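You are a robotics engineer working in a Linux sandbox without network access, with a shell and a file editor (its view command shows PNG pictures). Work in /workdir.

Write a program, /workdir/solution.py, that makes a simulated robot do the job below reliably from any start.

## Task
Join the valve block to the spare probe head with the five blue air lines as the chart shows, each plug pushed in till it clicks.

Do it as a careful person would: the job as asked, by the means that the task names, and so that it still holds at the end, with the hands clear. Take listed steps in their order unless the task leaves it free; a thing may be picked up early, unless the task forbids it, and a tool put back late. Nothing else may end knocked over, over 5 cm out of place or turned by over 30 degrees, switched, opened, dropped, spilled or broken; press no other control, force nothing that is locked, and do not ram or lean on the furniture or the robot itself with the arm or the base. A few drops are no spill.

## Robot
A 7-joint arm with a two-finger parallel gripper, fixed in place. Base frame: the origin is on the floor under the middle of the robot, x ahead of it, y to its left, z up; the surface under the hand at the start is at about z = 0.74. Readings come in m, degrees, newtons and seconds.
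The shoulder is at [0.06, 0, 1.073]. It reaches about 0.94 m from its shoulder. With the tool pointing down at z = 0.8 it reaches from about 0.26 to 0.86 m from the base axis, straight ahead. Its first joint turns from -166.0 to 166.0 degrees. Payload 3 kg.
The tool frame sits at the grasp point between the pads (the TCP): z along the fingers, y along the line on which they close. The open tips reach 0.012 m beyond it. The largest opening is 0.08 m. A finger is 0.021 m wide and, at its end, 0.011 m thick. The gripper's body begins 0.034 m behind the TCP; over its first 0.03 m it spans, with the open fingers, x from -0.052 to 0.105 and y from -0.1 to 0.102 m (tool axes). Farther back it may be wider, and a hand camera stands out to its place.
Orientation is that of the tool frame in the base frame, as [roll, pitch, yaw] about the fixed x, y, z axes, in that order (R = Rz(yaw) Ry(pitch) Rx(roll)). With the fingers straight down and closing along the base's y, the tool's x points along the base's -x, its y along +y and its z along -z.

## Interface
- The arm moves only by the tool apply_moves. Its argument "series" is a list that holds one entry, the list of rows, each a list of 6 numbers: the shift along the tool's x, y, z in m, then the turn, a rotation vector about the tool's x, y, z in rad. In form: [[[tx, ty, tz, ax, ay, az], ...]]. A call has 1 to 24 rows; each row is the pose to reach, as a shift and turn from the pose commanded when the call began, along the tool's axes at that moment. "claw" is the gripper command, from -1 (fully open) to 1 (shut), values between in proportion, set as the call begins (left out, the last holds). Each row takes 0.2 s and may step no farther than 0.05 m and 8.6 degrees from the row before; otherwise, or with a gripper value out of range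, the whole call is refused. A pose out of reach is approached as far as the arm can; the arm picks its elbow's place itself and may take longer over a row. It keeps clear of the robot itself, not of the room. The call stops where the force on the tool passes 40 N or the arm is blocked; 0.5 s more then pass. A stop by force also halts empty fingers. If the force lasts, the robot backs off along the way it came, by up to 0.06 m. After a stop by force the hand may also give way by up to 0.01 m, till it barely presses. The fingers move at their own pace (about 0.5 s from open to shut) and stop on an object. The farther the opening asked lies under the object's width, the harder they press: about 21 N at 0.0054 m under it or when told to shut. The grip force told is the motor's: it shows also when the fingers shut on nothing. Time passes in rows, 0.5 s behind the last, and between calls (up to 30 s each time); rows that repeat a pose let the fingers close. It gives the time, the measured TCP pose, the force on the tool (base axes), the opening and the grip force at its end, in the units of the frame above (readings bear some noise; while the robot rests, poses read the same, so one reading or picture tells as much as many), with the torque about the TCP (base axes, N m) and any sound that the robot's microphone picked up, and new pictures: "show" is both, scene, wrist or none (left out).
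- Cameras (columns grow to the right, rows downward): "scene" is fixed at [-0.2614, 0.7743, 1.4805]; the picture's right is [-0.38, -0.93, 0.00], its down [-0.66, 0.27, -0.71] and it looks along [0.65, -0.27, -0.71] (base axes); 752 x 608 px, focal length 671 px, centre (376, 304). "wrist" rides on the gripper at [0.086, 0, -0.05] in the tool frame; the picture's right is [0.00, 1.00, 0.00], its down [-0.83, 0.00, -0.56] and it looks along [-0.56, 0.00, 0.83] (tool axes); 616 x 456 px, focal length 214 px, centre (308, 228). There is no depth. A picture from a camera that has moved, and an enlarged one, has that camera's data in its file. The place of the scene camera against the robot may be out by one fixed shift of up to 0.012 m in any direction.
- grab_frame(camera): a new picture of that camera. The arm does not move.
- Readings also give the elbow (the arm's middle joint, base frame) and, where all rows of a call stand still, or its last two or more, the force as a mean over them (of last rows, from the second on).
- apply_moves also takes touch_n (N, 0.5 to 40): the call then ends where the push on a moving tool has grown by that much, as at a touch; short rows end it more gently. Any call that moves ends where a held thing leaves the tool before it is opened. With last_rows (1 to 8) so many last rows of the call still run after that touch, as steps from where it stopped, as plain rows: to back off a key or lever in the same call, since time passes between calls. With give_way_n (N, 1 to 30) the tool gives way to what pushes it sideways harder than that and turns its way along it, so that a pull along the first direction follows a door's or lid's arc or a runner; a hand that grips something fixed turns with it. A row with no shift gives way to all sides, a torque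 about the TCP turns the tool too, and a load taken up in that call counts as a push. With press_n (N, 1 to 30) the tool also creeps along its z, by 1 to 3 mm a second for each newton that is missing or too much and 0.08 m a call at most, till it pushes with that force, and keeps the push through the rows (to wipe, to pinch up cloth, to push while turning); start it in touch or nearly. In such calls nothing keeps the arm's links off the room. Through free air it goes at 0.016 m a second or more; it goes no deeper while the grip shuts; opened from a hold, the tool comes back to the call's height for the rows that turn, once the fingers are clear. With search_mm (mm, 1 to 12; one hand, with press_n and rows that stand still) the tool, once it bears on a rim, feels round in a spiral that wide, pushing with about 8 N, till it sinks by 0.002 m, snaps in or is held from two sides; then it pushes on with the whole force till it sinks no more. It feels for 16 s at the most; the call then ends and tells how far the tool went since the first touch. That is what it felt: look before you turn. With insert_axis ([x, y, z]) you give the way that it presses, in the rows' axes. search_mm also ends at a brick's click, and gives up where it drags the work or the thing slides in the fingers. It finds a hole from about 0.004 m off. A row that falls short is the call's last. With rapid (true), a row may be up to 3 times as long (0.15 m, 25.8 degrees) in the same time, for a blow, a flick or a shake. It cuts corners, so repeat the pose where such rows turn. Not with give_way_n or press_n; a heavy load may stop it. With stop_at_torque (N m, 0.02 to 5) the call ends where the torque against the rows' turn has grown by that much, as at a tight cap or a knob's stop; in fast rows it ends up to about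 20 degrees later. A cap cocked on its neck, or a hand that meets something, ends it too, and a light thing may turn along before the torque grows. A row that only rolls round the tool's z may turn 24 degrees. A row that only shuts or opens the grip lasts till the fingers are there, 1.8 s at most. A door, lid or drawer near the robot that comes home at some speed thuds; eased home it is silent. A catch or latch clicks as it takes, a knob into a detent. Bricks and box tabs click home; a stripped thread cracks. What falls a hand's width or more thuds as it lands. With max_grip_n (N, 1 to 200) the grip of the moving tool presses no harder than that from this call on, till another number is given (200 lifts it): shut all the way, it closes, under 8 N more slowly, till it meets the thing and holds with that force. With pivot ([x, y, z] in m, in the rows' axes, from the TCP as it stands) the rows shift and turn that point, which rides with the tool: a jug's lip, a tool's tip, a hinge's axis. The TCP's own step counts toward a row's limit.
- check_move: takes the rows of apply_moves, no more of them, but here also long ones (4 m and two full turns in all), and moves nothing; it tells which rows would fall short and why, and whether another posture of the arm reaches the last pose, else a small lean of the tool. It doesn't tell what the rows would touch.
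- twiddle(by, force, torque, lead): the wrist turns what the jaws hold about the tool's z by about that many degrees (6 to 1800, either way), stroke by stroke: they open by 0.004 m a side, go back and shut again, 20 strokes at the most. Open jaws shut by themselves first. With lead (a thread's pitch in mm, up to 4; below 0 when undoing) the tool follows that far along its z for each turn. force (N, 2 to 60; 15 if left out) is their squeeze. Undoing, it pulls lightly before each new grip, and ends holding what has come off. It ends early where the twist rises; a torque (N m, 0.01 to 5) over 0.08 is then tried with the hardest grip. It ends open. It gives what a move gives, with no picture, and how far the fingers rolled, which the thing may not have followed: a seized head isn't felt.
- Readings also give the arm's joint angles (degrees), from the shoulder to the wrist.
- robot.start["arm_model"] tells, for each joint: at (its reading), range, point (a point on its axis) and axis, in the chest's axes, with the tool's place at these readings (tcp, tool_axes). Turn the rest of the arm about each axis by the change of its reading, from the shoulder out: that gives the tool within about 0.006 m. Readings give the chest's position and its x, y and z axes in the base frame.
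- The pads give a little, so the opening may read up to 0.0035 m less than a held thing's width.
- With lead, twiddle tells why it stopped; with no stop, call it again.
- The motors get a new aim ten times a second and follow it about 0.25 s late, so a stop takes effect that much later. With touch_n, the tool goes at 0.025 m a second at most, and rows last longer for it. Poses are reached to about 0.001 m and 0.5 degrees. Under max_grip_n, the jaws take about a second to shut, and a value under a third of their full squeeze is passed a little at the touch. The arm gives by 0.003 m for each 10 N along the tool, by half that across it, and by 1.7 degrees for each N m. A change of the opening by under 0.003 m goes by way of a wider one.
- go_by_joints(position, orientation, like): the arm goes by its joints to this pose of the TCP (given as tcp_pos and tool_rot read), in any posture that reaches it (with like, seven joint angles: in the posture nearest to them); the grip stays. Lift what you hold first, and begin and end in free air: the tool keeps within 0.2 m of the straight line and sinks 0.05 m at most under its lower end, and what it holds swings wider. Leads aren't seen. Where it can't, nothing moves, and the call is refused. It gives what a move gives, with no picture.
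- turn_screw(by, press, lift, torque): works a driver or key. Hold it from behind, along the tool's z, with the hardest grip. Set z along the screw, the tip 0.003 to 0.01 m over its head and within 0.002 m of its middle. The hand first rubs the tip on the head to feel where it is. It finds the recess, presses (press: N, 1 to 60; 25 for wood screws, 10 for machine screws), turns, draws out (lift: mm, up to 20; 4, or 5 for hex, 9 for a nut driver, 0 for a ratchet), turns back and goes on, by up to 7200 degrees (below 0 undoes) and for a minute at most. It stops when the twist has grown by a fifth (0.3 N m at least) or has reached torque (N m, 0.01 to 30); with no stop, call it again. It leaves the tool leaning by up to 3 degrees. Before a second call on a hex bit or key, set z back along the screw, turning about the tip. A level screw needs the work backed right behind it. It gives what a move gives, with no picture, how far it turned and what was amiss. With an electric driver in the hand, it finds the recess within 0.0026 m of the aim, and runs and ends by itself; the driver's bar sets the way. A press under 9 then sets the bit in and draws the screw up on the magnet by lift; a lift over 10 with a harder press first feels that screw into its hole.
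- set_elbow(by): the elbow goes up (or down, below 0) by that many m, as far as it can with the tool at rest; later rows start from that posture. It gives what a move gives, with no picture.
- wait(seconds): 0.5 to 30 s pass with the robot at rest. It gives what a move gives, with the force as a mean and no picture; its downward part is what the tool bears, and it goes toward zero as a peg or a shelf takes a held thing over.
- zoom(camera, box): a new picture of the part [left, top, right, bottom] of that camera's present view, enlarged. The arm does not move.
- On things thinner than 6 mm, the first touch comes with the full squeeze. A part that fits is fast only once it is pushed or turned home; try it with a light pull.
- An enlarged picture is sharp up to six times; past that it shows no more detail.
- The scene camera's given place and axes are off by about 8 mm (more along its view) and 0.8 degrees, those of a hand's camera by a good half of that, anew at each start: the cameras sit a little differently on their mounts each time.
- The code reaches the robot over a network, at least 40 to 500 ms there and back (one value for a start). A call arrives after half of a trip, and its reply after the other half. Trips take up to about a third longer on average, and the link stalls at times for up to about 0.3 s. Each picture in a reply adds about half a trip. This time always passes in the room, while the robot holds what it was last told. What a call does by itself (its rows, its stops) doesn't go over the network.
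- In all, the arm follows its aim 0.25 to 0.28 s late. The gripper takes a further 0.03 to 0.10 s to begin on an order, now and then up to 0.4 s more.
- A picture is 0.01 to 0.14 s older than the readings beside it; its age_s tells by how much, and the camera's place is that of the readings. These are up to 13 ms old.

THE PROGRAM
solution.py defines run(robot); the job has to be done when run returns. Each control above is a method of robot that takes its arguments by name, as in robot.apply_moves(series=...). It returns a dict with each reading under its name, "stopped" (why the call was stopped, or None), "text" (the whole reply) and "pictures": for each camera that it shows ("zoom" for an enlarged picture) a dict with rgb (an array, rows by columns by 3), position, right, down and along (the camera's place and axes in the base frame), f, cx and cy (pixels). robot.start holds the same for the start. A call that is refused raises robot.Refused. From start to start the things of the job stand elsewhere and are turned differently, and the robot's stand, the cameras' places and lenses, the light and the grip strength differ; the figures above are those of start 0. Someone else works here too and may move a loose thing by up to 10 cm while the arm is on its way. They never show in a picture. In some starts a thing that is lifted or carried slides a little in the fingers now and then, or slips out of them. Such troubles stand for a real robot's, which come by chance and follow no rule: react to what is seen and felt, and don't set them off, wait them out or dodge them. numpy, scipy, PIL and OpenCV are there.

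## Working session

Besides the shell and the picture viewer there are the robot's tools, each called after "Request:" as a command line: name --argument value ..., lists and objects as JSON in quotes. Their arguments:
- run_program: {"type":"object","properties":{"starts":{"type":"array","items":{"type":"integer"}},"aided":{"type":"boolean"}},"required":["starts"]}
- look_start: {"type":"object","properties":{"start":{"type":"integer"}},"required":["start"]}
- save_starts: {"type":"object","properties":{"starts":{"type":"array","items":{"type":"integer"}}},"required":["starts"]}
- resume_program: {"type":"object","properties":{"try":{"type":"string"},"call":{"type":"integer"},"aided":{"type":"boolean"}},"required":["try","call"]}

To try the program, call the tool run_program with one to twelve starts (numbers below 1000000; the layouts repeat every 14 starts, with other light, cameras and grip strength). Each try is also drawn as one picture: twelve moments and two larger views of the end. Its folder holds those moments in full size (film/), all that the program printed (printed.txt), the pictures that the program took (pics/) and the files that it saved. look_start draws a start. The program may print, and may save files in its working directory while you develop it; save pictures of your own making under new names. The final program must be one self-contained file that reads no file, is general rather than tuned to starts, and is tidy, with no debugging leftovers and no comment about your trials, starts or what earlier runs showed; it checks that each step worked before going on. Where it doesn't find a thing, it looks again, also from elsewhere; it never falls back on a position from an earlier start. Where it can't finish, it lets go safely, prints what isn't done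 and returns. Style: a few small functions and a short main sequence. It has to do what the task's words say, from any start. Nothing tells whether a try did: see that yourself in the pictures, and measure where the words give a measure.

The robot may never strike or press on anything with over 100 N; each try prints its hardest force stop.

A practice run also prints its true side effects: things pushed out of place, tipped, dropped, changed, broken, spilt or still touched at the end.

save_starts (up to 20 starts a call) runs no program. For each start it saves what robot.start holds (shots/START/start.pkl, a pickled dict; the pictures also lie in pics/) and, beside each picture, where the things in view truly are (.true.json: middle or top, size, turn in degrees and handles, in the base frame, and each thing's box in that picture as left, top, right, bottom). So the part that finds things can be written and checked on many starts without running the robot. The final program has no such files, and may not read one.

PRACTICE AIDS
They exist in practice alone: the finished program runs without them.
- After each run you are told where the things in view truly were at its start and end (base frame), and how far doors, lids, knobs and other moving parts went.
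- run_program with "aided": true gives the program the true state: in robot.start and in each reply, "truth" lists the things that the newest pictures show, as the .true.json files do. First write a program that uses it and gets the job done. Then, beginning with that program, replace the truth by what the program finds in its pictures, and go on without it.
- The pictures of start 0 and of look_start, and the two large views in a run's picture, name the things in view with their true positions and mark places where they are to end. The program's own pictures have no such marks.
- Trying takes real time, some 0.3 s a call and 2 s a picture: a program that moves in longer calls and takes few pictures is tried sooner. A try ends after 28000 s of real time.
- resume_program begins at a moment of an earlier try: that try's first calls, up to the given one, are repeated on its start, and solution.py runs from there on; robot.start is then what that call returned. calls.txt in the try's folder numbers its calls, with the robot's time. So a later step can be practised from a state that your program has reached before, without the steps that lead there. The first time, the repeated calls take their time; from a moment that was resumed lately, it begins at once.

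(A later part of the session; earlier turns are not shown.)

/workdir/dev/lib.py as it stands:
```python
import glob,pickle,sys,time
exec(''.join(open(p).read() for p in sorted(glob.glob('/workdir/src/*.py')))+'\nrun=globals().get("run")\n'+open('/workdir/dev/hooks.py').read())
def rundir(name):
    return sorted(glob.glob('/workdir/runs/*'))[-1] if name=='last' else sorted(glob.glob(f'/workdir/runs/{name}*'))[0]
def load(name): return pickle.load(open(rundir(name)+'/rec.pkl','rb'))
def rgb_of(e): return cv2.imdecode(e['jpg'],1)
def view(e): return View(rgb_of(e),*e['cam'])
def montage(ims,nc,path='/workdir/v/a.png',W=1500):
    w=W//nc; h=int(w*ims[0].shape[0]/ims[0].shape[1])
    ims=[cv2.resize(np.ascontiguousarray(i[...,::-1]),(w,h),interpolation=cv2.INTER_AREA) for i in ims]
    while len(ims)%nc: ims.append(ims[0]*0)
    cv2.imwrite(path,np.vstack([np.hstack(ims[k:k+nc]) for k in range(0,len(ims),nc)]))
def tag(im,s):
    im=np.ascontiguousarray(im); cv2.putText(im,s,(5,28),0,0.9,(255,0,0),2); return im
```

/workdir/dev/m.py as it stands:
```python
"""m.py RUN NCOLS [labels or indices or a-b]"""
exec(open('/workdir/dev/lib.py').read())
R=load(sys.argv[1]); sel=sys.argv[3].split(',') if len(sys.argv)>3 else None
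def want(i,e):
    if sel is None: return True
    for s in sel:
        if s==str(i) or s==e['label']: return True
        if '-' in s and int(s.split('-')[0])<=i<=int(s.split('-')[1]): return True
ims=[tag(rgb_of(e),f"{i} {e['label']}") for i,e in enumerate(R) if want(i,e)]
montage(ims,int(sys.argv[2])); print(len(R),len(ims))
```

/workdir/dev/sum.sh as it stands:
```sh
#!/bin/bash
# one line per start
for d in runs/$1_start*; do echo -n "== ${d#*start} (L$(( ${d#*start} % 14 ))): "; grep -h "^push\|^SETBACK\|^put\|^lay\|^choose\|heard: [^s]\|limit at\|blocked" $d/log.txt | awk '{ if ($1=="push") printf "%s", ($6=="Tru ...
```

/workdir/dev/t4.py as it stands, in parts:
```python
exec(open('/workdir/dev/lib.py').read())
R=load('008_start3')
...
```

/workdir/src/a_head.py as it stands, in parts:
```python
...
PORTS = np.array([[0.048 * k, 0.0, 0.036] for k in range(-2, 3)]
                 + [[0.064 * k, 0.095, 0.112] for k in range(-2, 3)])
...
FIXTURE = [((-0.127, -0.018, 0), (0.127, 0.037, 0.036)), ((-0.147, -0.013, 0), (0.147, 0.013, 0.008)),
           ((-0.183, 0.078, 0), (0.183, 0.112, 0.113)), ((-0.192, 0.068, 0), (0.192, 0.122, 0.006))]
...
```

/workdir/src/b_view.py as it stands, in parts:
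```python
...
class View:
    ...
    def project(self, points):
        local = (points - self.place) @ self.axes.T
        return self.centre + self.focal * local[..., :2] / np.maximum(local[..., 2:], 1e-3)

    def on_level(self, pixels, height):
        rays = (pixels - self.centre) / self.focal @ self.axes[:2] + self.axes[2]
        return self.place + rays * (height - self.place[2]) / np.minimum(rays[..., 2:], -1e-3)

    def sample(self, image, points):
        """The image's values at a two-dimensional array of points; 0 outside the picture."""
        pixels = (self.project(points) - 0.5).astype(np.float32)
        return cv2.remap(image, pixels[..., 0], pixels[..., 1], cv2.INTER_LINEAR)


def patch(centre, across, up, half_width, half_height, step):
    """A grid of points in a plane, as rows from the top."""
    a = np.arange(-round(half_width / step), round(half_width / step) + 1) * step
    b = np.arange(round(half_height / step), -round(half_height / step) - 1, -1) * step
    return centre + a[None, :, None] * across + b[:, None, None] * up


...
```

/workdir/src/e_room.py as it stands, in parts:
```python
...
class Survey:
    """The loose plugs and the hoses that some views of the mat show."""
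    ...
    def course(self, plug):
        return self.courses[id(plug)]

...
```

Request:
run_program --starts '[16,25,19,21,14,20,22,23,24]'

```text
start 16: the program ran to its end; ended at 738 s after 692 calls; force stops 0; side effects: none; picture: runs/015_start16/film.png
truly, at the start (base frame, m): blue air line middle [0.003, 0.46, 0.743]; air line plug middle [-0.117, 0.579, 0.746], turned 132.0 degrees; air line plug middle [0.119, 0.338, 0.746], turned 127.0 degrees; blue air line middle [0.07, 0.468, 0.743]; air line plug middle [-0.042, 0.594, 0.746], turned 129.0 degrees; air line plug middle [0.177, 0.338, 0.746], turned 123.0 degrees; blue air line middle [0.043, 0.537, 0.743]; air line plug middle [-0.075, 0.658, 0.746], turned 132.0 degrees; air line plug middle [0.157, 0.413, 0.746], turned 126.0 degrees; blue air line middle [0.099, 0.558, 0.743]; air line plug middle [-0.028, 0.669, 0.746], turned 136.0 degrees; air line plug middle [0.222, 0.442, 0.746], turned 130.0 degrees; blue air line middle [0.196, 0.651, 0.743]; air line plug middle [0.061, 0.753, 0.746], turned 31.0 degrees; air line plug middle [0.327, 0.545, 0.747], turned -77.0 degrees; spring retainer middle [-0.144, 0.653, 0.757], turned -45.0 degrees
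truly, at the end (base frame, m): blue air line middle [0.271, 0.478, 0.78]; air line plug middle [0.17, 0.381, 0.747], turned 117.0 degrees; air line plug middle [0.261, 0.545, 0.787], turned -145.0 degrees; blue air line middle [0.07, 0.468, 0.743]; air line plug middle [-0.042, 0.594, 0.747], turned 131.0 degrees; air line plug middle [0.177, 0.337, 0.746], turned 126.0 degrees; blue air line middle [0.159, 0.402, 0.744]; air line plug middle [0.096, 0.459, 0.748], turned 24.0 degrees; air line plug middle [0.097, 0.412, 0.748], turned 143.0 degrees; blue air line middle [0.1, 0.556, 0.743]; air line plug middle [-0.027, 0.668, 0.747], turned 138.0 degrees; air line plug middle [0.221, 0.438, 0.747], turned 135.0 degrees; blue air line middle [0.197, 0.652, 0.743]; air line plug middle [0.068, 0.76, 0.747], turned -121.0 degrees; air line plug middle [0.327, 0.545, 0.746], turned 74.0 degrees; spring retainer middle [-0.144, 0.653, 0.757], turned -45.0 degrees
Line E-3: the fingers do not get down beside the plug.
Line E-3: the fingers do not get down beside the plug.
Not done: E-3, D-5, C-1, B-4, A-2.
real time 1282

start 25: the program ran to its end; ended at 1567 s after 908 calls; force stops 0; side effects: none; picture: runs/015_start25/film.png
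truly, at the start (base frame, m): blue air line middle [0.113, 0.498, 0.743]; air line plug middle [-0.012, 0.611, 0.746], turned 135.0 degrees; air line plug middle [0.234, 0.381, 0.746], turned 129.0 degrees; blue air line middle [0.151, 0.591, 0.743]; air line plug middle [0.065, 0.737, 0.747], turned 123.0 degrees; air line plug middle [0.232, 0.443, 0.747], turned 120.0 degrees; blue air line middle [0.238, 0.711, 0.81]; air line plug middle [0.349, 0.81, 0.831], turned 127.0 degrees; air line plug middle [0.178, 0.575, 0.749], turned -17.0 degrees; blue air line middle [0.177, 0.578, 0.744]; air line plug middle [0.036, 0.67, 0.746], turned 15.0 degrees; air line plug middle [0.312, 0.479, 0.746], turned 92.0 degrees; blue air line middle [0.26, 0.595, 0.743]; air line plug middle [0.143, 0.716, 0.746], turned 131.0 degrees; air line plug middle [0.373, 0.469, 0.746], turned 125.0 degrees; spring retainer middle [-0.038, 0.689, 0.757], turned -45.0 degrees
truly, at the end (base frame, m): blue air line middle [0.397, 0.677, 0.864]; air line plug middle [0.367, 0.58, 0.786], turned 26.0 degrees; air line plug middle [0.367, 0.716, 0.862], turned -84.0 degrees; blue air line middle [0.407, 0.661, 0.874]; air line plug middle [0.333, 0.614, 0.785], turned 17.0 degrees; air line plug middle [0.457, 0.625, 0.862], turned -147.0 degrees; blue air line middle [0.363, 0.677, 0.87]; air line plug middle [0.266, 0.682, 0.786], turned -164.0 degrees; air line plug middle [0.412, 0.67, 0.861], turned 60.0 degrees; blue air line middle [0.328, 0.731, 0.858]; air line plug middle [0.276, 0.806, 0.861], turned 28.0 degrees; air line plug middle [0.3, 0.648, 0.785], turned -100.0 degrees; blue air line middle [0.311, 0.745, 0.863]; air line plug middle [0.231, 0.716, 0.785],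 turned 0.0 degrees; air line plug middle [0.321, 0.76, 0.862], turned -88.0 degrees; spring retainer middle [-0.038, 0.689, 0.757], turned -45.0 degrees
Line B-4: the plug did not click.
Line B-4: the plug did not click.
Line B-4: the plug did not click.
Line A-2: the fingers do not get down beside the plug.
Line A-2: the fingers do not get down beside the plug.
All five lines are joined.
real time 2809

start 19: the program ran to its end; ended at 891 s after 567 calls; force stops 0; side effects: none; picture: runs/015_start19/film.png
truly, at the start (base frame, m): blue air line middle [0.066, 0.501, 0.743]; air line plug middle [-0.037, 0.633, 0.746], turned 132.0 degrees; air line plug middle [0.156, 0.361, 0.746], turned 124.0 degrees; blue air line middle [0.133, 0.407, 0.744]; air line plug middle [0.024, 0.535, 0.747], turned -12.0 degrees; air line plug middle [0.242, 0.279, 0.746], turned 88.0 degrees; blue air line middle [0.132, 0.48, 0.743]; air line plug middle [0.01, 0.598, 0.746], turned 133.0 degrees; air line plug middle [0.249, 0.359, 0.746], turned 123.0 degrees; blue air line middle [0.192, 0.467, 0.743]; air line plug middle [0.069, 0.583, 0.746], turned 134.0 degrees; air line plug middle [0.31, 0.347, 0.746], turned 128.0 degrees; blue air line middle [0.248, 0.521, 0.743]; air line plug middle [0.116, 0.627, 0.746], turned 143.0 degrees; air line plug middle [0.38, 0.415, 0.746], turned 143.0 degrees; bearing shell middle [0.287, 0.222, 0.75], turned -45.0 degrees
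truly, at the end (base frame, m): blue air line middle [0.338, 0.59, 0.868]; air line plug middle [0.296, 0.645, 0.862], turned 58.0 degrees; air line plug middle [0.296, 0.51, 0.787], turned -179.0 degrees; blue air line middle [0.205, 0.494, 0.745]; air line plug middle [0.084, 0.558, 0.747], turned 92.0 degrees; air line plug middle [0.242, 0.364, 0.747], turned -132.0 degrees; blue air line middle [0.332, 0.591, 0.88]; air line plug middle [0.386, 0.554, 0.862], turned 33.0 degrees; air line plug middle [0.263, 0.544, 0.786], turned -128.0 degrees; blue air line middle [0.255, 0.669, 0.868]; air line plug middle [0.205, 0.735, 0.862], turned 27.0 degrees; air line plug middle [0.228, 0.577, 0.785], turned -161.0 degrees; blue air line middle [0.248, 0.521, 0.743]; air line plug middle [0.116, 0.627, 0.746], turned 144.0 degrees; air line plug middle [0.38, 0.415, 0.746], turned 142.0 degrees; spring retainer middle [-0.109, 0.618, 0.757], turned -45.0 degrees
Line E-3: the line's far end is not in view.
Line E-3: the line's far end is not in view.
Line E-3: the line's far end is not in view.
Line E-3: the line's far end is not in view.
Line E-3: the line's far end is not in view.
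Line E-3: the line's far end is not in view.
Line B-4: the line's far end is not in view.
Line B-4: the line's far end is not in view.
Line B-4: the line's far end is not in view.
Line B-4: the line's far end is not in view.
Line B-4: the line's far end is not in view.
Line B-4: the line's far end is not in view.
Line B-4: the line's far end is not in view.
Line B-4: the line's far end is not in view.
Line B-4: the line's far end is not in view.
Line B-4: the line's far end is not in view.
Line B-4: the line's far end is not in view.
Line B-4: the line's far end is not in view.
Not done: B-4, A-2.
real time 1458

start 21: the program ran to its end; ended at 883 s after 441 calls; force stops 0; side effects: none; picture: runs/015_start21/film.png
truly, at the start (base frame, m): blue air line middle [0.136, 0.428, 0.743]; air line plug middle [0.016, 0.548, 0.746], turned 132.0 degrees; air line plug middle [0.251, 0.305, 0.746], turned 127.0 degrees; blue air line middle [0.228, 0.423, 0.744]; air line plug middle [0.105, 0.536, 0.746], turned 3.0 degrees; air line plug middle [0.358, 0.315, 0.746], turned 103.0 degrees; blue air line middle [0.159, 0.498, 0.744]; air line plug middle [0.029, 0.605, 0.746], turned 122.0 degrees; air line plug middle [0.291, 0.4, 0.747], turned -24.0 degrees; blue air line middle [0.241, 0.499, 0.743]; air line plug middle [0.12, 0.617, 0.746], turned 132.0 degrees; air line plug middle [0.357, 0.377, 0.746], turned 127.0 degrees; blue air line middle [0.244, 0.559, 0.743]; air line plug middle [0.131, 0.684, 0.746], turned 129.0 degrees; air line plug middle [0.353, 0.43, 0.746], turned 123.0 degrees; spring retainer middle [-0.038, 0.618, 0.757], turned -45.0 degrees
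truly, at the end (base frame, m): blue air line middle [0.407, 0.581, 0.857]; air line plug middle [0.367, 0.645, 0.861], turned 106.0 degrees; air line plug middle [0.368, 0.51, 0.785], turned -144.0 degrees; blue air line middle [0.411, 0.586, 0.877]; air line plug middle [0.457, 0.554, 0.862], turned 26.0 degrees; air line plug middle [0.334, 0.544, 0.786], turned -168.0 degrees; blue air line middle [0.307, 0.644, 0.852]; air line plug middle [0.276, 0.735, 0.862], turned -28.0 degrees; air line plug middle [0.3, 0.577, 0.785], turned -29.0 degrees; blue air line middle [0.358, 0.604, 0.856]; air line plug middle [0.412, 0.6, 0.862], turned 92.0 degrees; air line plug middle [0.265, 0.611, 0.785], turned -155.0 degrees; blue air line middle [0.304, 0.693, 0.876]; air line plug middle [0.321, 0.69, 0.862], turned 93.0 degrees; air line plug middle [0.232, 0.645, 0.785], turned -166.0 degrees; spring retainer middle [-0.038, 0.618, 0.757], turned -45.0 degrees
All five lines are joined.
real time 1370

start 14: the program ran to its end; ended at 1042 s after 640 calls; force stops 0; side effects: none; picture: runs/015_start14/film.png
truly, at the start (base frame, m): blue air line middle [0.216, 0.482, 0.743]; air line plug middle [0.096, 0.601, 0.746], turned 132.0 degrees; air line plug middle [0.33, 0.358, 0.746], turned 126.0 degrees; blue air line middle [0.285, 0.466, 0.743]; air line plug middle [0.179, 0.598, 0.746], turned 126.0 degrees; air line plug middle [0.385, 0.331, 0.746], turned 120.0 degrees; blue air line middle [0.234, 0.566, 0.743]; air line plug middle [0.12, 0.69, 0.746], turned 130.0 degrees; air line plug middle [0.345, 0.438, 0.746], turned 124.0 degrees; blue air line middle [0.275, 0.612, 0.743]; air line plug middle [0.152, 0.728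, 0.746], turned 134.0 degrees; air line plug middle [0.393, 0.492, 0.746], turned 128.0 degrees; blue air line middle [0.295, 0.654, 0.743]; air line plug middle [0.168, 0.765, 0.746], turned 136.0 degrees; air line plug middle [0.418, 0.539, 0.746], turned 130.0 degrees; bearing shell middle [0.429, 0.292, 0.75], turned -45.0 degrees
truly, at the end (base frame, m): blue air line middle [0.47, 0.658, 0.884]; air line plug middle [0.528, 0.625, 0.861], turned 88.0 degrees; air line plug middle [0.404, 0.614, 0.785], turned -163.0 degrees; blue air line middle [0.475, 0.642, 0.853]; air line plug middle [0.438, 0.715, 0.862], turned 90.0 degrees; air line plug middle [0.438, 0.58, 0.785], turned -165.0 degrees; blue air line middle [0.389, 0.72, 0.865]; air line plug middle [0.347, 0.806, 0.863], turned 88.0 degrees; air line plug middle [0.371, 0.648, 0.785], turned -174.0 degrees; blue air line middle [0.425, 0.669, 0.856]; air line plug middle [0.481, 0.67, 0.864], turned 87.0 degrees; air line plug middle [0.336, 0.682, 0.785], turned -163.0 degrees; blue air line middle [0.38, 0.751, 0.868]; air line plug middle [0.302, 0.716, 0.786], turned 14.0 degrees; air line plug middle [0.392, 0.761, 0.861], turned -90.0 degrees; spring retainer middle [0.033, 0.689, 0.757], turned -45.0 degrees
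Line D-5: the plug has slid in the fingers.
Line D-5: the plug has slid in the fingers.
All five lines are joined.
real time 1859

start 20: the program ran to its end; ended at 740 s after 431 calls; force stops 0; side effects: none; picture: runs/015_start20/film.png
truly, at the start (base frame, m): blue air line middle [0.056, 0.447, 0.743]; air line plug middle [-0.064, 0.566, 0.746], turned 132.0 degrees; air line plug middle [0.171, 0.324, 0.746], turned 127.0 degrees; blue air line middle [0.116, 0.453, 0.743]; air line plug middle [-0.004, 0.572, 0.746], turned 132.0 degrees; air line plug middle [0.232, 0.331, 0.746], turned 127.0 degrees; blue air line middle [0.15, 0.492, 0.743]; air line plug middle [0.017, 0.596, 0.746], turned 138.0 degrees; air line plug middle [0.279, 0.384, 0.746], turned 131.0 degrees; blue air line middle [0.093, 0.576, 0.743]; air line plug middle [-0.027, 0.695, 0.746], turned 133.0 degrees; air line plug middle [0.207, 0.452, 0.746], turned 124.0 degrees; blue air line middle [0.123, 0.608, 0.743]; air line plug middle [0.013, 0.736, 0.746], turned 128.0 degrees; air line plug middle [0.229, 0.477, 0.746], turned 122.0 degrees; spring retainer middle [-0.144, 0.653, 0.757], turned -45.0 degrees
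truly, at the end (base frame, m): blue air line middle [0.288, 0.602, 0.86]; air line plug middle [0.26, 0.68, 0.862], turned 86.0 degrees; air line plug middle [0.261, 0.545, 0.785], turned -168.0 degrees; blue air line middle [0.306, 0.622, 0.877]; air line plug middle [0.351, 0.589, 0.862], turned 90.0 degrees; air line plug middle [0.227, 0.579, 0.785], turned -166.0 degrees; blue air line middle [0.221, 0.696, 0.867]; air line plug middle [0.194, 0.613, 0.785], turned 9.0 degrees; air line plug middle [0.17, 0.77, 0.861], turned -90.0 degrees; blue air line middle [0.258, 0.653, 0.873]; air line plug middle [0.159, 0.646, 0.786], turned 11.0 degrees; air line plug middle [0.306, 0.635, 0.862], turned -93.0 degrees; blue air line middle [0.179, 0.736, 0.888]; air line plug middle [0.126, 0.681, 0.787], turned 0.0 degrees; air line plug middle [0.215, 0.725, 0.862], turned -93.0 degrees; spring retainer middle [-0.144, 0.653, 0.757], turned -45.0 degrees
All five lines are joined.
real time 1183

start 22: the program ran to its end; ended at 747 s after 426 calls; force stops 0; side effects: none; picture: runs/015_start22/film.png
truly, at the start (base frame, m): blue air line middle [0.112, 0.369, 0.743]; air line plug middle [-0.007, 0.489, 0.746], turned 132.0 degrees; air line plug middle [0.226, 0.245, 0.746], turned 126.0 degrees; blue air line middle [0.116, 0.445, 0.743]; air line plug middle [-0.008, 0.559, 0.746], turned 134.0 degrees; air line plug middle [0.236, 0.326, 0.746], turned 129.0 degrees; blue air line middle [0.132, 0.48, 0.743]; air line plug middle [0.01, 0.598, 0.746], turned 132.0 degrees; air line plug middle [0.249, 0.359, 0.746], turned 123.0 degrees; blue air line middle [0.169, 0.507, 0.743]; air line plug middle [0.05, 0.627, 0.746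], turned 132.0 degrees; air line plug middle [0.283, 0.383, 0.746], turned 126.0 degrees; blue air line middle [0.142, 0.564, 0.743]; air line plug middle [0.015, 0.676, 0.746], turned 135.0 degrees; air line plug middle [0.264, 0.447, 0.746], turned 130.0 degrees; spring retainer middle [-0.109, 0.618, 0.757], turned -45.0 degrees
truly, at the end (base frame, m): blue air line middle [0.33, 0.587, 0.884]; air line plug middle [0.386, 0.554, 0.862], turned 97.0 degrees; air line plug middle [0.263, 0.544, 0.786], turned -156.0 degrees; blue air line middle [0.336, 0.584, 0.866]; air line plug middle [0.296, 0.509, 0.786], turned 15.0 degrees; air line plug middle [0.296, 0.644, 0.862], turned -94.0 degrees; blue air line middle [0.241, 0.655, 0.86]; air line plug middle [0.205, 0.735, 0.862], turned 102.0 degrees; air line plug middle [0.229, 0.577, 0.785], turned -175.0 degrees; blue air line middle [0.283, 0.604, 0.864]; air line plug middle [0.34, 0.599, 0.862], turned 89.0 degrees; air line plug middle [0.194, 0.611, 0.786], turned -162.0 degrees; blue air line middle [0.231, 0.698, 0.877]; air line plug middle [0.161, 0.645, 0.785], turned 17.0 degrees; air line plug middle [0.252, 0.69, 0.864], turned -93.0 degrees; spring retainer middle [-0.109, 0.618, 0.757], turned -45.0 degrees
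All five lines are joined.
real time 1304

start 23: the program ran to its end; ended at 738 s after 424 calls; force stops 0; side effects: none; picture: runs/015_start23/film.png
truly, at the start (base frame, m): blue air line middle [0.06, 0.445, 0.743]; air line plug middle [-0.062, 0.562, 0.746], turned 133.0 degrees; air line plug middle [0.178, 0.325, 0.746], turned 128.0 degrees; blue air line middle [0.081, 0.471, 0.743]; air line plug middle [-0.04, 0.589, 0.746], turned 133.0 degrees; air line plug middle [0.197, 0.349, 0.746], turned 127.0 degrees; blue air line middle [0.075, 0.538, 0.743]; air line plug middle [-0.046, 0.655, 0.746], turned 133.0 degrees; air line plug middle [0.193, 0.417, 0.746], turned 127.0 degrees; blue air line middle [0.137, 0.512, 0.743]; air line plug middle [0.021, 0.635, 0.746], turned 130.0 degrees; air line plug middle [0.248, 0.385, 0.746], turned 125.0 degrees; blue air line middle [0.168, 0.552, 0.743]; air line plug middle [0.057, 0.68, 0.746], turned 128.0 degrees; air line plug middle [0.275, 0.421, 0.746], turned 122.0 degrees; spring retainer middle [-0.144, 0.653, 0.757], turned -45.0 degrees
truly, at the end (base frame, m): blue air line middle [0.291, 0.619, 0.891]; air line plug middle [0.351, 0.589, 0.861], turned 87.0 degrees; air line plug middle [0.228, 0.579, 0.787], turned -164.0 degrees; blue air line middle [0.301, 0.616, 0.86]; air line plug middle [0.261, 0.545, 0.785], turned 24.0 degrees; air line plug middle [0.261, 0.68, 0.862], turned -86.0 degrees; blue air line middle [0.235, 0.666, 0.894]; air line plug middle [0.306, 0.635, 0.861], turned 90.0 degrees; air line plug middle [0.159, 0.647, 0.786], turned -168.0 degrees; blue air line middle [0.205, 0.681, 0.863]; air line plug middle [0.17, 0.77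, 0.863], turned 88.0 degrees; air line plug middle [0.194, 0.613, 0.785], turned -155.0 degrees; blue air line middle [0.183, 0.689, 0.85]; air line plug middle [0.126, 0.681, 0.785], turned 14.0 degrees; air line plug middle [0.215, 0.725, 0.862], turned -31.0 degrees; spring retainer middle [-0.144, 0.653, 0.757], turned -45.0 degrees
Line E-3: the fingers do not get down beside the plug.
All five lines are joined.
real time 1304

start 24: the program ran to its end; ended at 786 s after 417 calls; force stops 0; side effects: none; picture: runs/015_start24/film.png
truly, at the start (base frame, m): blue air line middle [0.075, 0.4, 0.743]; air line plug middle [-0.047, 0.518, 0.746], turned 133.0 degrees; air line plug middle [0.192, 0.279, 0.746], turned 127.0 degrees; blue air line middle [0.067, 0.467, 0.743]; air line plug middle [-0.054, 0.585, 0.746], turned 133.0 degrees; air line plug middle [0.184, 0.345, 0.746], turned 127.0 degrees; blue air line middle [0.131, 0.474, 0.743]; air line plug middle [0.001, 0.582, 0.746], turned 137.0 degrees; air line plug middle [0.257, 0.362, 0.746], turned 132.0 degrees; blue air line middle [0.16, 0.509, 0.743]; air line plug middle [0.039, 0.626, 0.746], turned 132.0 degrees; air line plug middle [0.277, 0.387, 0.746], turned 123.0 degrees; blue air line middle [0.181, 0.56, 0.743]; air line plug middle [0.063, 0.681, 0.746], turned 131.0 degrees; air line plug middle [0.294, 0.435, 0.746], turned 126.0 degrees; rod cap middle [0.34, 0.261, 0.754], turned -45.0 degrees
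truly, at the end (base frame, m): blue air line middle [0.333, 0.587, 0.88]; air line plug middle [0.386, 0.554, 0.861], turned 90.0 degrees; air line plug middle [0.262, 0.544, 0.785], turned -169.0 degrees; blue air line middle [0.337, 0.575, 0.861]; air line plug middle [0.296, 0.644, 0.862], turned 89.0 degrees; air line plug middle [0.297, 0.51, 0.785], turned -173.0 degrees; blue air line middle [0.239, 0.641, 0.859]; air line plug middle [0.229, 0.577, 0.786], turned 37.0 degrees; air line plug middle [0.206, 0.735, 0.862], turned -93.0 degrees; blue air line middle [0.288, 0.606, 0.862]; air line plug middle [0.341, 0.599, 0.861], turned 88.0 degrees; air line plug middle [0.195, 0.611, 0.785], turned -170.0 degrees; blue air line middle [0.201, 0.706, 0.886]; air line plug middle [0.25, 0.69, 0.862], turned 88.0 degrees; air line plug middle [0.16, 0.645, 0.787], turned -170.0 degrees; spring retainer middle [-0.109, 0.618, 0.757], turned -45.0 degrees
All five lines are joined.
real time 1264
```

```bash
cd /workdir; dev/sum.sh 015
```

```text
== 14 (L0): Dl+ D-+ Dl+ D[the plug has slid in the fingers] put oput oput Dput D[the plug has slid in the fingers] put oput {pop}put Dl+ D+ Dl+ D-+ oput Dl+ Dv-+ oput Dl+ D+ ports ABCDE12345
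== 16 (L2): oput oput {thud stopped}o[the fingers do not get down beside] o[the fingers do not get down beside] Dl-+ oput oput oput oput oput oput {pop}put oput oput oput Dl+ == 19 (L5): Dl+ [the line's far end is not in view] [the line's far end is not in view] [the line's far end is not in view] [the line's far end is not in view] [the line's far end is not in view] [the line's far end is not in view] {pop}put Dl+ D-+ Dl+ D+ Dl+ D+ Dl+ [the line's far end is not in view] [the line's far end is not in view] [the line's far end is not in view] [the line's far end is not in view] [the line's far end is not in view] [the line's far end is not in view] {pop}put Dl+ [the line's far end is not in view] [the line's far end is not in view] [the line's far end is not in view] [the line's far end is not in view] [the line's far end is not in view] [the line's far end is not in view] {pop}put ports CDE135
== 20 (L6): Dl+ D+ Dl+ D+ Dl-+ D+ oput Dl+ D+ oput Dl-+ D+ ports ABCDE12345
== 21 (L7): Dl+ D+ Dl+ oput D+ Dl+ D+ oput Dl+ D+ oput Dl+ D+ ports ABCDE12345
== 22 (L8): Dl+ D+ Dl-+ D+ Dl+ D+ oput Dl+ D+ oput Dl+ D+ ports ABCDE12345
== 23 (L9): D[the fingers do not get down beside] Dl+ D+ Dl-+ D+ Dl+ D+ Dl+ D+ oput Dl+ D+ ports ABCDE12345
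== 24 (L10): Dl+ D+ Dl+ D+ Dl+ D+ oput Dl+ D+ oput Dl+ D+ ports ABCDE12345
== 25 (L11): oput {thud}oput Dl+ D+ Dl+ D+ Dl+ D+ Dl+ Dvvvvvvvvv[the plug did not click] put Dvv-vvvvvv[the plug did not click] put Dvvvvvvvvv[the plug did not click] put D+ oput D[the fingers do not get down beside] D[the fingers do not get down beside] oput Dl+ D+ ports ABCDE12345
```

```bash
cd /workdir && grep -v "^  \[" runs/015_start19/log.txt | sed 's/,ax\[[^]]*\]//g; s/  */ /g; s/Plug//g' | sed -n 10,45p | cut -c1-250; grep -n "scene>" runs/015_start19/log.txt | head -20 | tr '\n' ' '
```

```text
 <pic 7 halves>
 <pic 8 halves>
 <pic 9 halves>
 <pic 10 halves>
survey ([ 211. -105. 6.3],az0,s0.99) ([ 211. -201. 6.3],az-10,s0.98) ([ 92. -204. 6.3],az-10,s0.98) ([ 158. -139. 6.3],az0,s0.96) ([213. -10. 6.3],az0,s0.94) ([-109. -108. 6.3],az180,s0.86) ([-107. -174. 6.3],az160,s0.67) ([-104. -42. 6.3],az180,s0.6
choose ([ 211. -201. 6.3],az-10,s0.98) direct 10.8524
 <pic 11 close_look>
 <pic 12 close_look>
close ([ 210. -202. 6.3],az-10,s0.97) ([ 210. -202. 6.3],az-10,s0.95) ([ 210. -202. 6.3],az-10,s1.00) ([ 210.5 -201.3 6.5],az-6,s0.76) ([ 210.4 -201.3 6.4],az-6,s0.73)
lay ([ 127.3 -177.3 6.3],az-113,s1.00) 0.0113
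 <pic 13 in_hand>
held (along 1.1 up -10.3 y -0.0 pitch -0.1 s 1.00) slide 2.341 0.41488215 seen (along 3.1 up -11.7 y 0.0 pitch 7.0 s 0.77)
trial 0.0 0.0
push -0.0 0.2 -10.1 11.7 True
 <pic 14 halves>
 <pic 15 halves>
 <pic 16 halves>
 <pic 17 halves>
survey ([ 210. -105. 6.3],az0,s1.00) ([ 93. -201. 6.3],az-10,s0.99) ([ 158. -139. 6.3],az0,s0.99) ([211. -11. 6.3],az0,s0.96) ([ 115. -216. 6.3],az-120,s0.96) ([-105. -45. 6.3],az-170,s0.88) ([-109. -111. 6.3],az-170,s0.59) ([-161. -137. 6.3],az170,s
signs ([ 210. -105. 6.3],az0,s1.00) False False False 70
signs ([ 93. -201. 6.3],az-10,s0.99) False False False 70
signs ([ 158. -139. 6.3],az0,s0.99) False False False 70
signs ([211. -11. 6.3],az0,s0.96) False False False 70
signs ([ 115. -216. 6.3],az-120,s0.96) False True False 70
signs ([-105. -45. 6.3],az-170,s0.88) False False False 70
signs ([-109. -111. 6.3],az-170,s0.59) False False False 70
signs ([-161. -137. 6.3],az170,s0.58) False False False 70
signs ([ 115. -216. 6.3],az-120,s0.96) False True False 70
SETBACK the line's far end is not in view
 <pic 18 scene>
 <pic 19 halves>
 <pic 20 halves>
 <pic 21 halves>
 <pic 22 halves>
survey ([ 159. -140. 6.3],az0,s1.00) ([ 93. -201. 6.3],az-10,s0.99) ([ 211. -105. 6.3],az0,s0.99) ([211. -11. 6.3],az0,s0.97) ([ 114. -216. 6.3],az-120,s0.95) ([-106. -46. 6.3],az-170,s0.79) ([-220. -147. 6.3],az170,s0.61) ([-109. -111. 6.3],az-170,s
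signs ([ 159. -140. 6.3],az0,s1.00) False False False 70
76:  <pic 18 scene> 98:  <pic 23 scene> 119:  <pic 28 scene> 140:  <pic 33 scene> 162:  <pic 38 scene> 183:  <pic 43 scene> 528:  <pic 100 scene> 544:  <pic 105 scene> 558:  <pic 110 scene> 574:  <pic 115 scene> 590:  <pic 120 scene> 606:  <pic 125 scene> 678:  <pic 137 scene> 694:  <pic 142 scene> 708:  <pic 147 scene> 724:  <pic 152 scene> 740:  <pic 157 scene> 756:  <pic 162 scene> 
```

```bash
cd /workdir && grep "^lay\|^put\|^signs.*True\|SETBACK" runs/015_start19/log.txt | sed 's/,ax\[[^]]*\]//g; s/  */ /g; s/Plug//g' | uniq | awk '{k=substr($0,1,12)} k!=p{print} {p=k}' | cut -c1-100 | sed -n 12,60p | awk '!s[substr($0,1,14)]++'; python dev/m.py 015_start19 3 14,15,18,96,97,100,133,134,137
```

```text
signs ([ 116. -218. 6.3],az-110,s0.98) False True False 70
SETBACK the line's far end is not in view
put ([ 146.7 -181.2 6.3],az-12,s1.00) [-0.25 0. 0.35]
lay ([ 75.3 -196.9 6.3],az-129,s1.00) 0.0115
signs ([ 78. -199. 6.3],az-120,s0.94) True True False 70
signs ([-128. -148. 6.3],az180,s0.67) False True False 70
lay ([ 113.2 -161.3 6.3],az-101,s1.00) 0.0131
signs ([ 112. -166. 6.3],az-120,s0.88) True True False 57
lay ([ 6.9 -197.9 6.3],az-121,s1.00) 0.0129
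signs ([ 6. -194. 6.3],az-120,s0.87) True True False 70
lay ([ -41.5 -185.9 6.3],az-121,s1.00) 0.018
signs ([ -51. -232. 6.3],az-120,s0.88) False True False 70
signs ([ -53. -229. 6.3],az-130,s0.87) False True False 70
signs ([ -50. -230. 6.3],az-120,s0.96) False True False 70
put ([ 149.6 -139.5 6.3],az4,s1.00) [-0.25 0. 0.35]
lay ([ -7.4 -163. 6.3],az-109,s1.00) 0.018
signs ([ -6. -232. 6.3],az-120,s0.89) False True False 70
signs ([ -7. -232. 6.3],az-120,s0.92) False True False 70
signs ([ -8. -233. 6.3],az-120,s0.98) False True False 70
164 9
```

View /workdir/v/a.png

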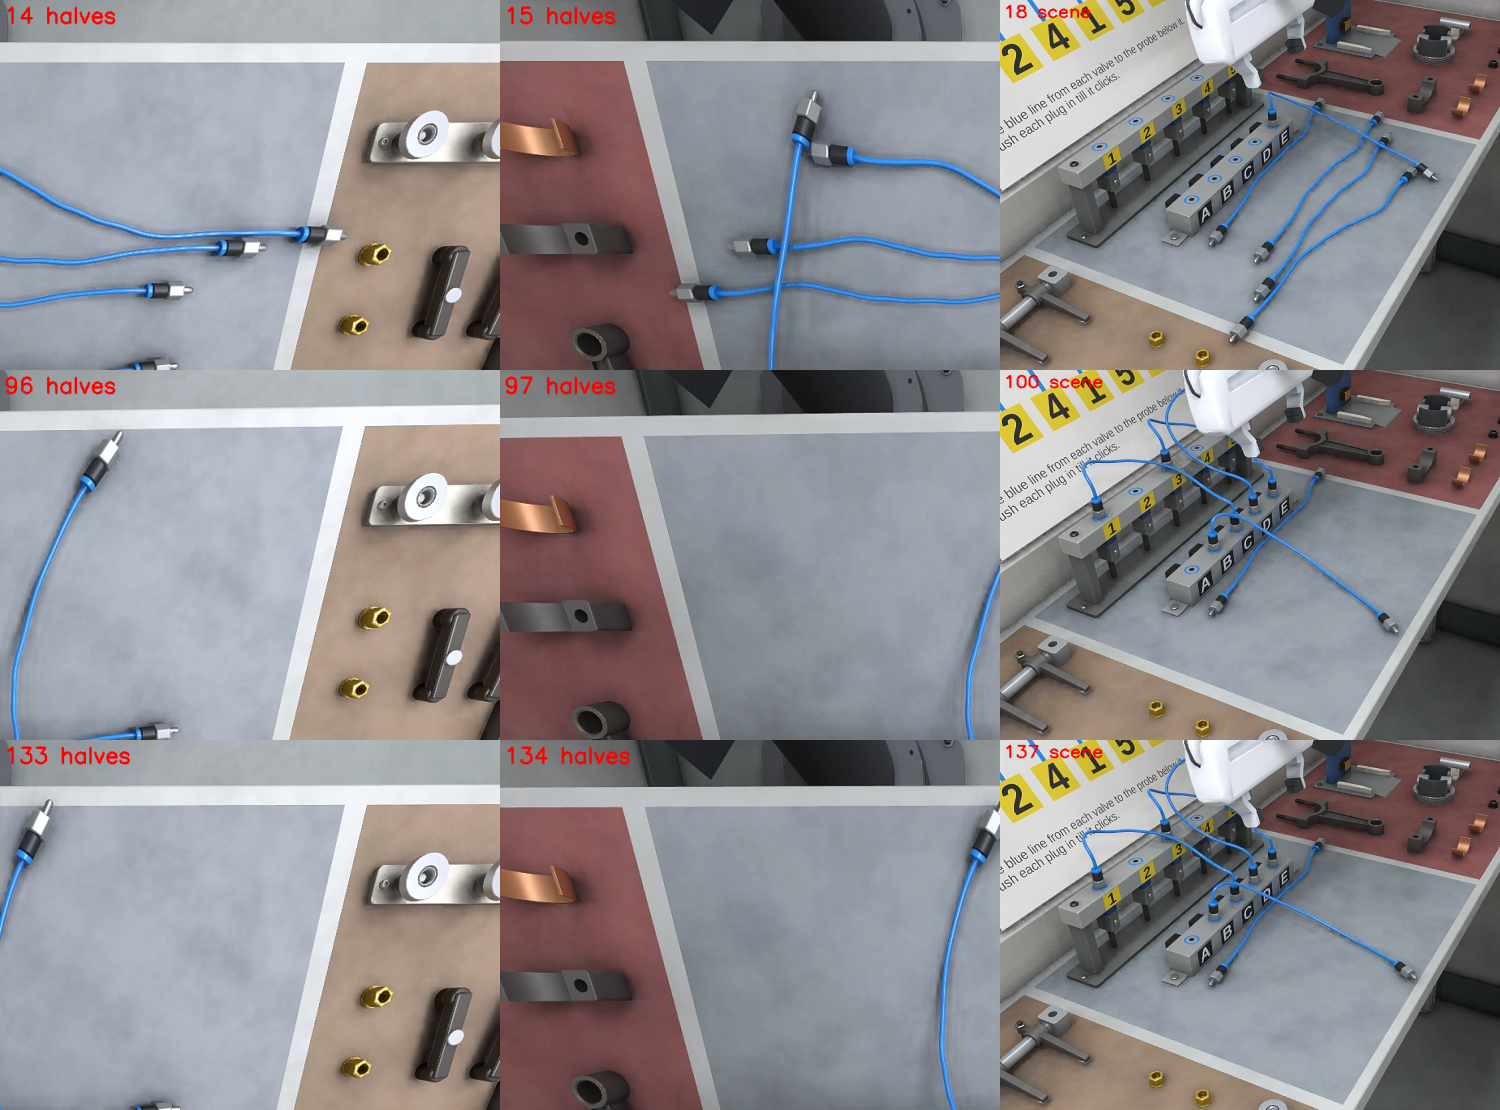

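```bash
cd /workdir && for r in 013 015; do grep -h "^signs" runs/${r}_*/log.txt | awk '{print $(NF-3),$(NF-2),$(NF-1)}' | sort | uniq -c; echo; done
cat > /tmp/t12.py <<'E'
exec(open('/workdir/dev/lib.py').read())
R=load('015_start19'); ims=[]
for i,port,near in ((14,4,(115,-216)),(96,1,(-51,-232)),(133,1,(-6,-232))):
    V=[view(R[k]) for k in range(i,i+4)]; mat=Survey(V,FIXTURE)
    plug=min(mat.plugs,key=lambda p:np.linalg.norm(p.point[:2]*1000-near))
    grid=patch(np.array([0,-0.07,0.003]),X,Y,0.25,0.2,0.001)
    im=np.max([v.sample(v.rgb,grid) for v in V],0); P=lambda p:(int(250+p[0]*1000),int(130-p[1]*1000))
    for p in mat.course(plug): cv2.circle(im,P(p),1,(255,0,0),-1)
    for v in V:
        for rise in (0.03,0.05): cv2.circle(im,P(v.on_level(v.project(PORTS[port]+rise*Z),0.003)),3,(255,255,0),-1)
    ims.append(im); print(V[0].place)
montage(ims,3)
E
python /tmp/t12.py | grep -v survey
```

```text
    171 False False False
      3 False True False
     86 True True False

    287 False False False
     47 False True False
    108 True True False

[ 0.00110165 -0.13388034  0.28332622]
[-0.00112988 -0.13358684  0.28522884]
[-0.00192734 -0.13479092  0.28572583]
```

View /workdir/v/a.png

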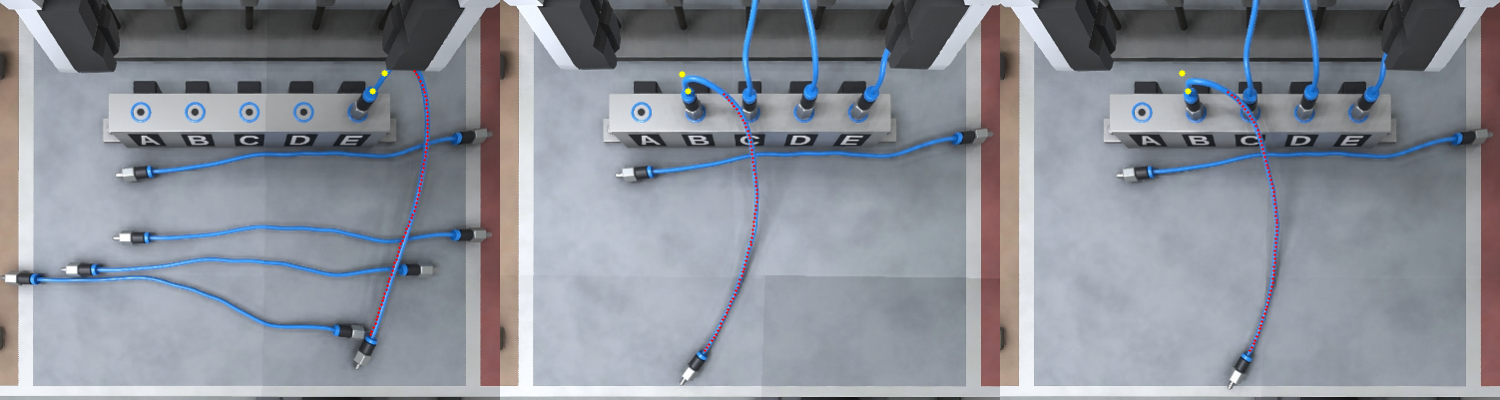

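```bash
cd /workdir && n=$(grep -n "did not click" runs/015_start25/log.txt | head -1 | cut -d: -f1); grep -n "^held\|^push\|in_hand>\|scene>" runs/015_start25/log.txt | awk -F: -v n=$n '$1>n-140' | cut -d: -f2- | sed 's/^push//' | tr '\n' '|' | sed 's/|held/\nheld/g' | cut -c1-520 | head -6; sed -n "$((n-145)),$((n-100))p" runs/015_start25/log.txt | grep "insert\]\|creep\]\|push_home\]\|plug_probe\]" | cut -c1-130 | head -24
```

```text
  <pic 77 in_hand>
held (along 1.8 up -10.0 y -0.0 pitch -0.1 s 1.00) slide 0.0626 0.16050492 seen (along 1.4 up -7.3 y 0.2 pitch -4.2 s 0.60)| 0.4 -0.9 -11.9 21.0 False| 0.3 -0.5 -12.2 18.8 False| -1.3 0.4 -8.0 21.1 False| 1.4 0.3 -12.5 20.3 False| -1.3 -0.2 -10.0 20.7 False| -1.1 0.1 -11.7 19.7 False| -1.2 -0.2 -13.9 16.5 False| 0.6 -0.5 -12.6 17.3 False| 0.4 0.3 -15.2 14.5 False|  <pic 78 scene>|  <pic 79 scene>|  <pic 86 in_hand>
held (along -0.2 up -9.9 y -0.0 pitch 0.0 s 1.00) slide -0.4928 0.12464518 seen (along -0.6 up -6.5 y -0.1 pitch -6.2 s 0.66)| -0.9 -0.5 -9.3 20.1 False| 0.5 -0.4 -9.7 20.0 False| 1.0 0.2 -2.1 9.0 False| -0.1 0.6 -9.7 23.1 False| -0.7 0.5 -5.7 21.4 False| -2.7 0.2 -9.3 21.7 False| -1.8 0.1 -12.1 19.6 False| 0.9 0.2 -10.7 22.4 False| -1.0 -0.5 -12.5 16.5 False|  <pic 87 scene>|  <pic 88 scene>|  <pic 95 in_hand>
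held (along 1.9 up -8.0 y -0.0 pitch 0.4 s 1.00) slide 0.6075 0.20036426 seen (along 1.6 up -8.9 y -0.3 pitch 1.9 s 0.76)| -0.2 -0.2 -12.1 19.0 False| 0.1 -0.3 -11.9 20.7 False| -1.2 -0.3 -8.3 21.0 False| 0.3 0.3 -12.2 19.5 False| -1.8 0.0 -12.1 18.6 False| -1.3 -0.5 -12.7 17.4 False| -1.5 0.1 -14.4 16.1 False| 0.2 0.3 -13.3 17.9 False| 0.5 0.1 -15.5 13.4 False|  <pic 96 scene>|  <pic 97 scene>|  <pic 104 in_hand>
held (along 2.4 up -10.0 y 0.0 pitch -0.1 s 1.00) slide -0.14 0.17712073 seen (along 1.8 up -8.3 y -0.4 pitch -1.2 s 0.63)| -0.5 -0.2 -10.4 10.6 True|  <pic 118 scene>|  <pic 125 scene>|  <pic 138 in_hand>
held (along 2.1 up -11.6 y 0.0 pitch -0.1 s 1.00) slide 0.6979 0.46904922 seen (along 3.2 up -8.3 y -0.2 pitch -6.3 s 0.75)| -0.3 -0.4 -9.6 9.8 True|  <pic 145 in_hand>
  [612 creep] [ -17.8 -170.5   32.3] [-102   45    0] miss 1.1 0.2 F [ 0.1 -0.3 -0.1] gap 22.2 q [82, 49, -14, 92, 36, 83, 17] el 
  [623 plug_probe] [ 48.   36.4 202.9] [-105  -45    0] miss 0.7 0.2 F [ 0.4 -0.  -0.3] gap 12.1 q [116, 42, -54, 115, -4, 4, 56] 
  [625 insert] [ 62.   84.4 155.1] [-105  -45    0] miss 1.1 0.2 F [-0.2 -0.4 -0.6] gap 12.1 q [104, 50, -45, 105, -3, 3, 54] el 1
  [627 creep] [ 61.4  85.8 149.2] [-105  -45    0] miss 0.8 0.2 F [ 0.3  0.2 -0. ] gap 12.1 q [104, 51, -45, 104, -3, 2, 54] el 1.
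  [628 creep] [ 61.2  85.6 147. ] [-105  -45    0] miss 1.1 0.2 F [-0.1  0.1 -0.3] gap 12.1 q [104, 52, -45, 104, -3, 2, 54] el 1.
  [630 creep] [ 61.2  85.6 143.9] [-105  -45    0] miss 1.1 0.2 F [-0.1  0.2 -0.2] gap 12.1 q [103, 52, -45, 104, -2, 2, 54] el 1.
  [632 push_home] [ 61.1  85.6 141.3] [-105  -45    0] miss 1.3 0.2 F [0.5 2.5 1.9] gap 12.1 q [104, 52, -45, 104, -2, 2, 55] el 1
  [633 push_home] [ 61.   85.5 139.9] [-105  -45    0] miss 2.9 0.3 F [1.2 2.7 4. ] gap 12.1 q [104, 53, -45, 104, -2, 2, 55] el 1
  [635 push_home] [ 61.2  85.8 138.5] [-105  -45    0] miss 4.5 0.4 F [1.4 1.4 6.7] gap 12.1 q [104, 53, -45, 104, -2, 1, 55] el 1
  [636 push_home] [ 61.2  85.4 136.9] [-105  -45    0] miss 5.8 0.5 F [ 1.8  0.8 10.5] gap 12.1 q [104, 53, -45, 104, -2, 1, 55] e
  [638 push_home] [ 60.7  85.3 135.1] [-105  -45    0] miss 7.0 0.5 F [ 1.4 -0.2 13.8] gap 12.1 q [104, 53, -45, 104, -2, 1, 55] e
  [639 push_home] [ 60.2  85.  134.2] [-105  -45    0] miss 9.2 0.6 F [ 1.8 -2.8 17.4] gap 12.1 q [104, 54, -45, 104, -2, 1, 55] e
  [641 push_home] [ 60.4  85.2 131.1] [-105  -45    0] miss 9.1 0.6 F [ 2.2 -2.4 18. ] gap 12.2 q [104, 54, -45, 104, -2, 1, 55] e
  [642 push_home] [ 60.4  85.  131. ] [-105  -46    0] miss 11.9 0.8 F [ 3.1 -0.9 21. ] gap 12.2 q [104, 54, -45, 104, -2, 1, 56] 
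  [645 insert] [ 60.8  85.5 150.9] [-105  -45    0] miss 0.4 0.2 F [-0.8  0.1 -0.1] gap 12.1 q [104, 51, -45, 104, -2, 3, 54] el 1
  [647 creep] [ 62.3  87.2 149.7] [-105  -45    0] miss 0.9 0.1 F [-0.  -0.2 -0.2] gap 12.1 q [103, 51, -45, 104, -2, 3, 54] el 1.
  [648 creep] [ 61.1  87.9 146.2] [-105  -45    0] miss 1.2 0.1 F [-0.1 -0.1 -0.1] gap 12.1 q [103, 52, -45, 104, -2, 2, 54] el 1.
  [650 creep] [ 62.6  88.3 143.6] [-105  -45    0] miss 0.4 0.1 F [-0.3  0.1  0. ] gap 12.1 q [103, 52, -44, 104, -2, 2, 54] el 1.
  [651 push_home] [ 62.5  87.7 141.1] [-105  -45    0] miss 1.0 0.1 F [-0.2 -0.3 -0.2] gap 12.1 q [103, 52, -44, 104, -2, 2, 54] e
  [653 push_home] [ 62.1  87.9 138.3] [-105  -45    0] miss 1.2 0.1 F [-0.2 -0.1  1.2] gap 12.1 q [103, 53, -44, 103, -2, 2, 54] e
  [654 push_home] [ 62.1  87.8 138. ] [-105  -45    0] miss 3.5 0.2 F [ 0.8 -0.8  5.5] gap 12.1 q [103, 53, -44, 103, -2, 2, 54] e
  [656 push_home] [ 62.   87.7 137.8] [-105  -45    0] miss 6.3 0.4 F [ 1.1 -2.2 11.2] gap 12.1 q [103, 53, -45, 104, -2, 1, 55] e
  [658 push_home] [ 61.8  87.9 137.3] [-105  -45    0] miss 8.7 0.5 F [ 1.4 -4.5 16.3] gap 12.1 q [103, 53, -45, 103, -2, 1, 55] e
  [659 push_home] [ 61.6  87.  133.3] [-105  -45    0] miss 7.9 0.3 F [ 0.8 -2.5 17.8] gap 12.3 q [103, 54, -44, 103, -2, 1, 55] e
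```

```bash
cd /workdir && python dev/m.py 015_start25 3 77,78,86,87,95,96,104,75,76
```

```text
148 9
```

View /workdir/v/a.png

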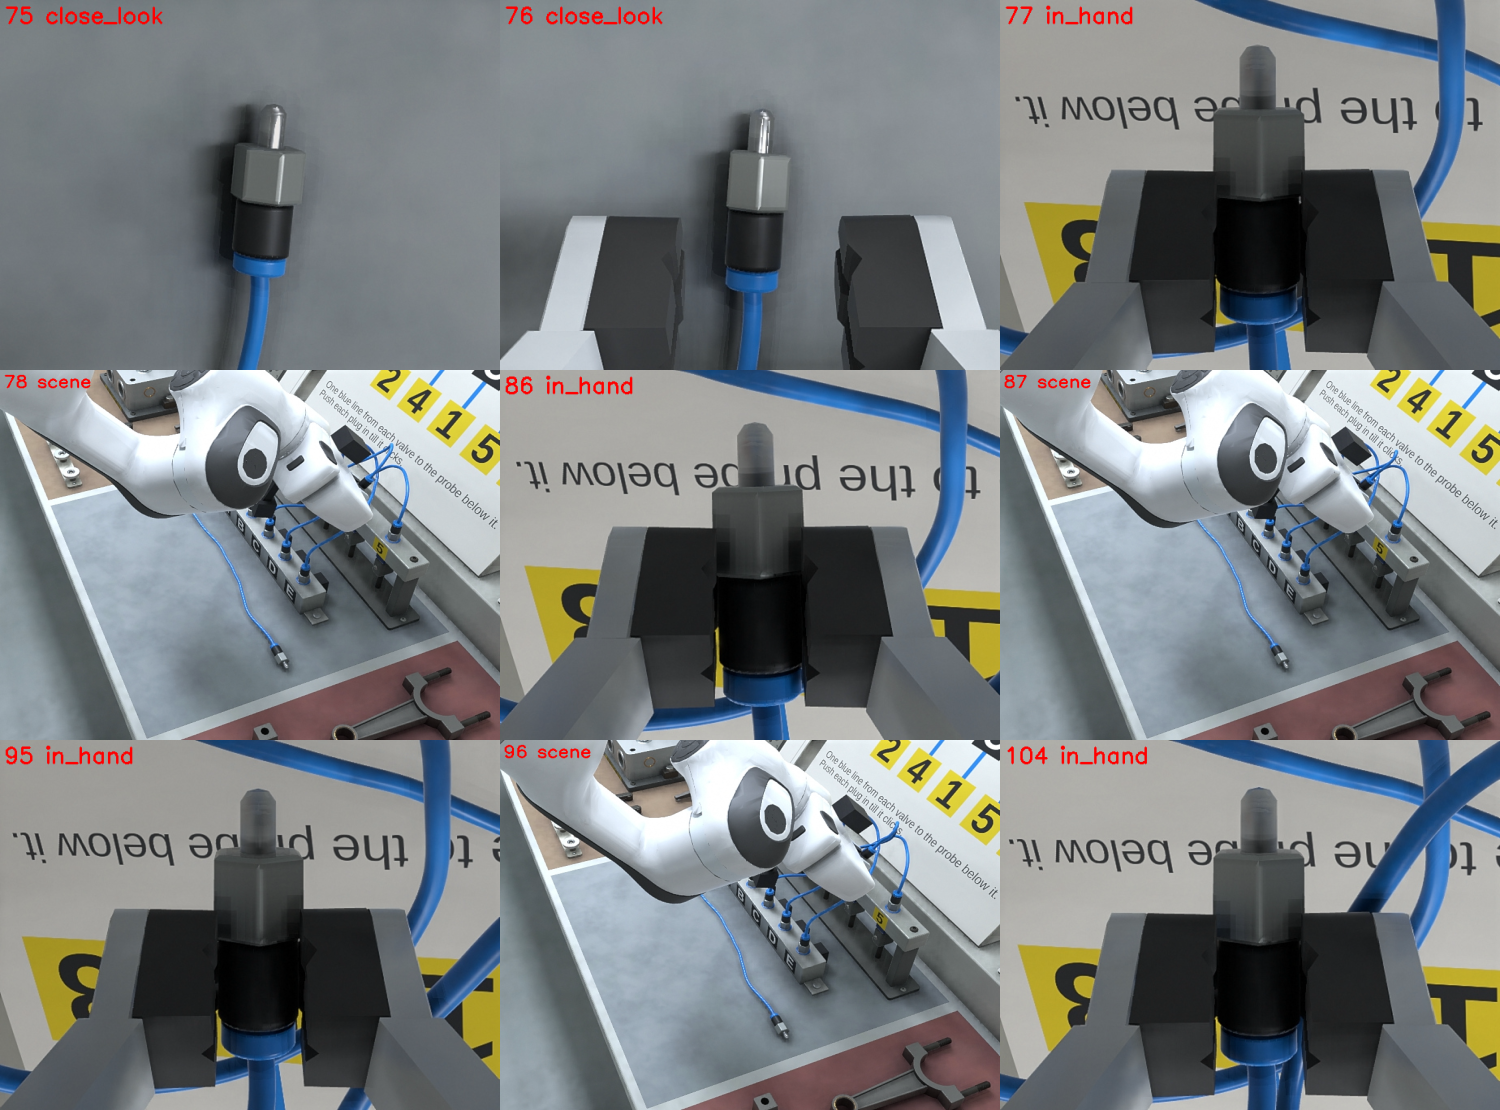

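```bash
cd /workdir && python dev/m.py 015_start25 2 check_ports,79
```

```text
148 6
```

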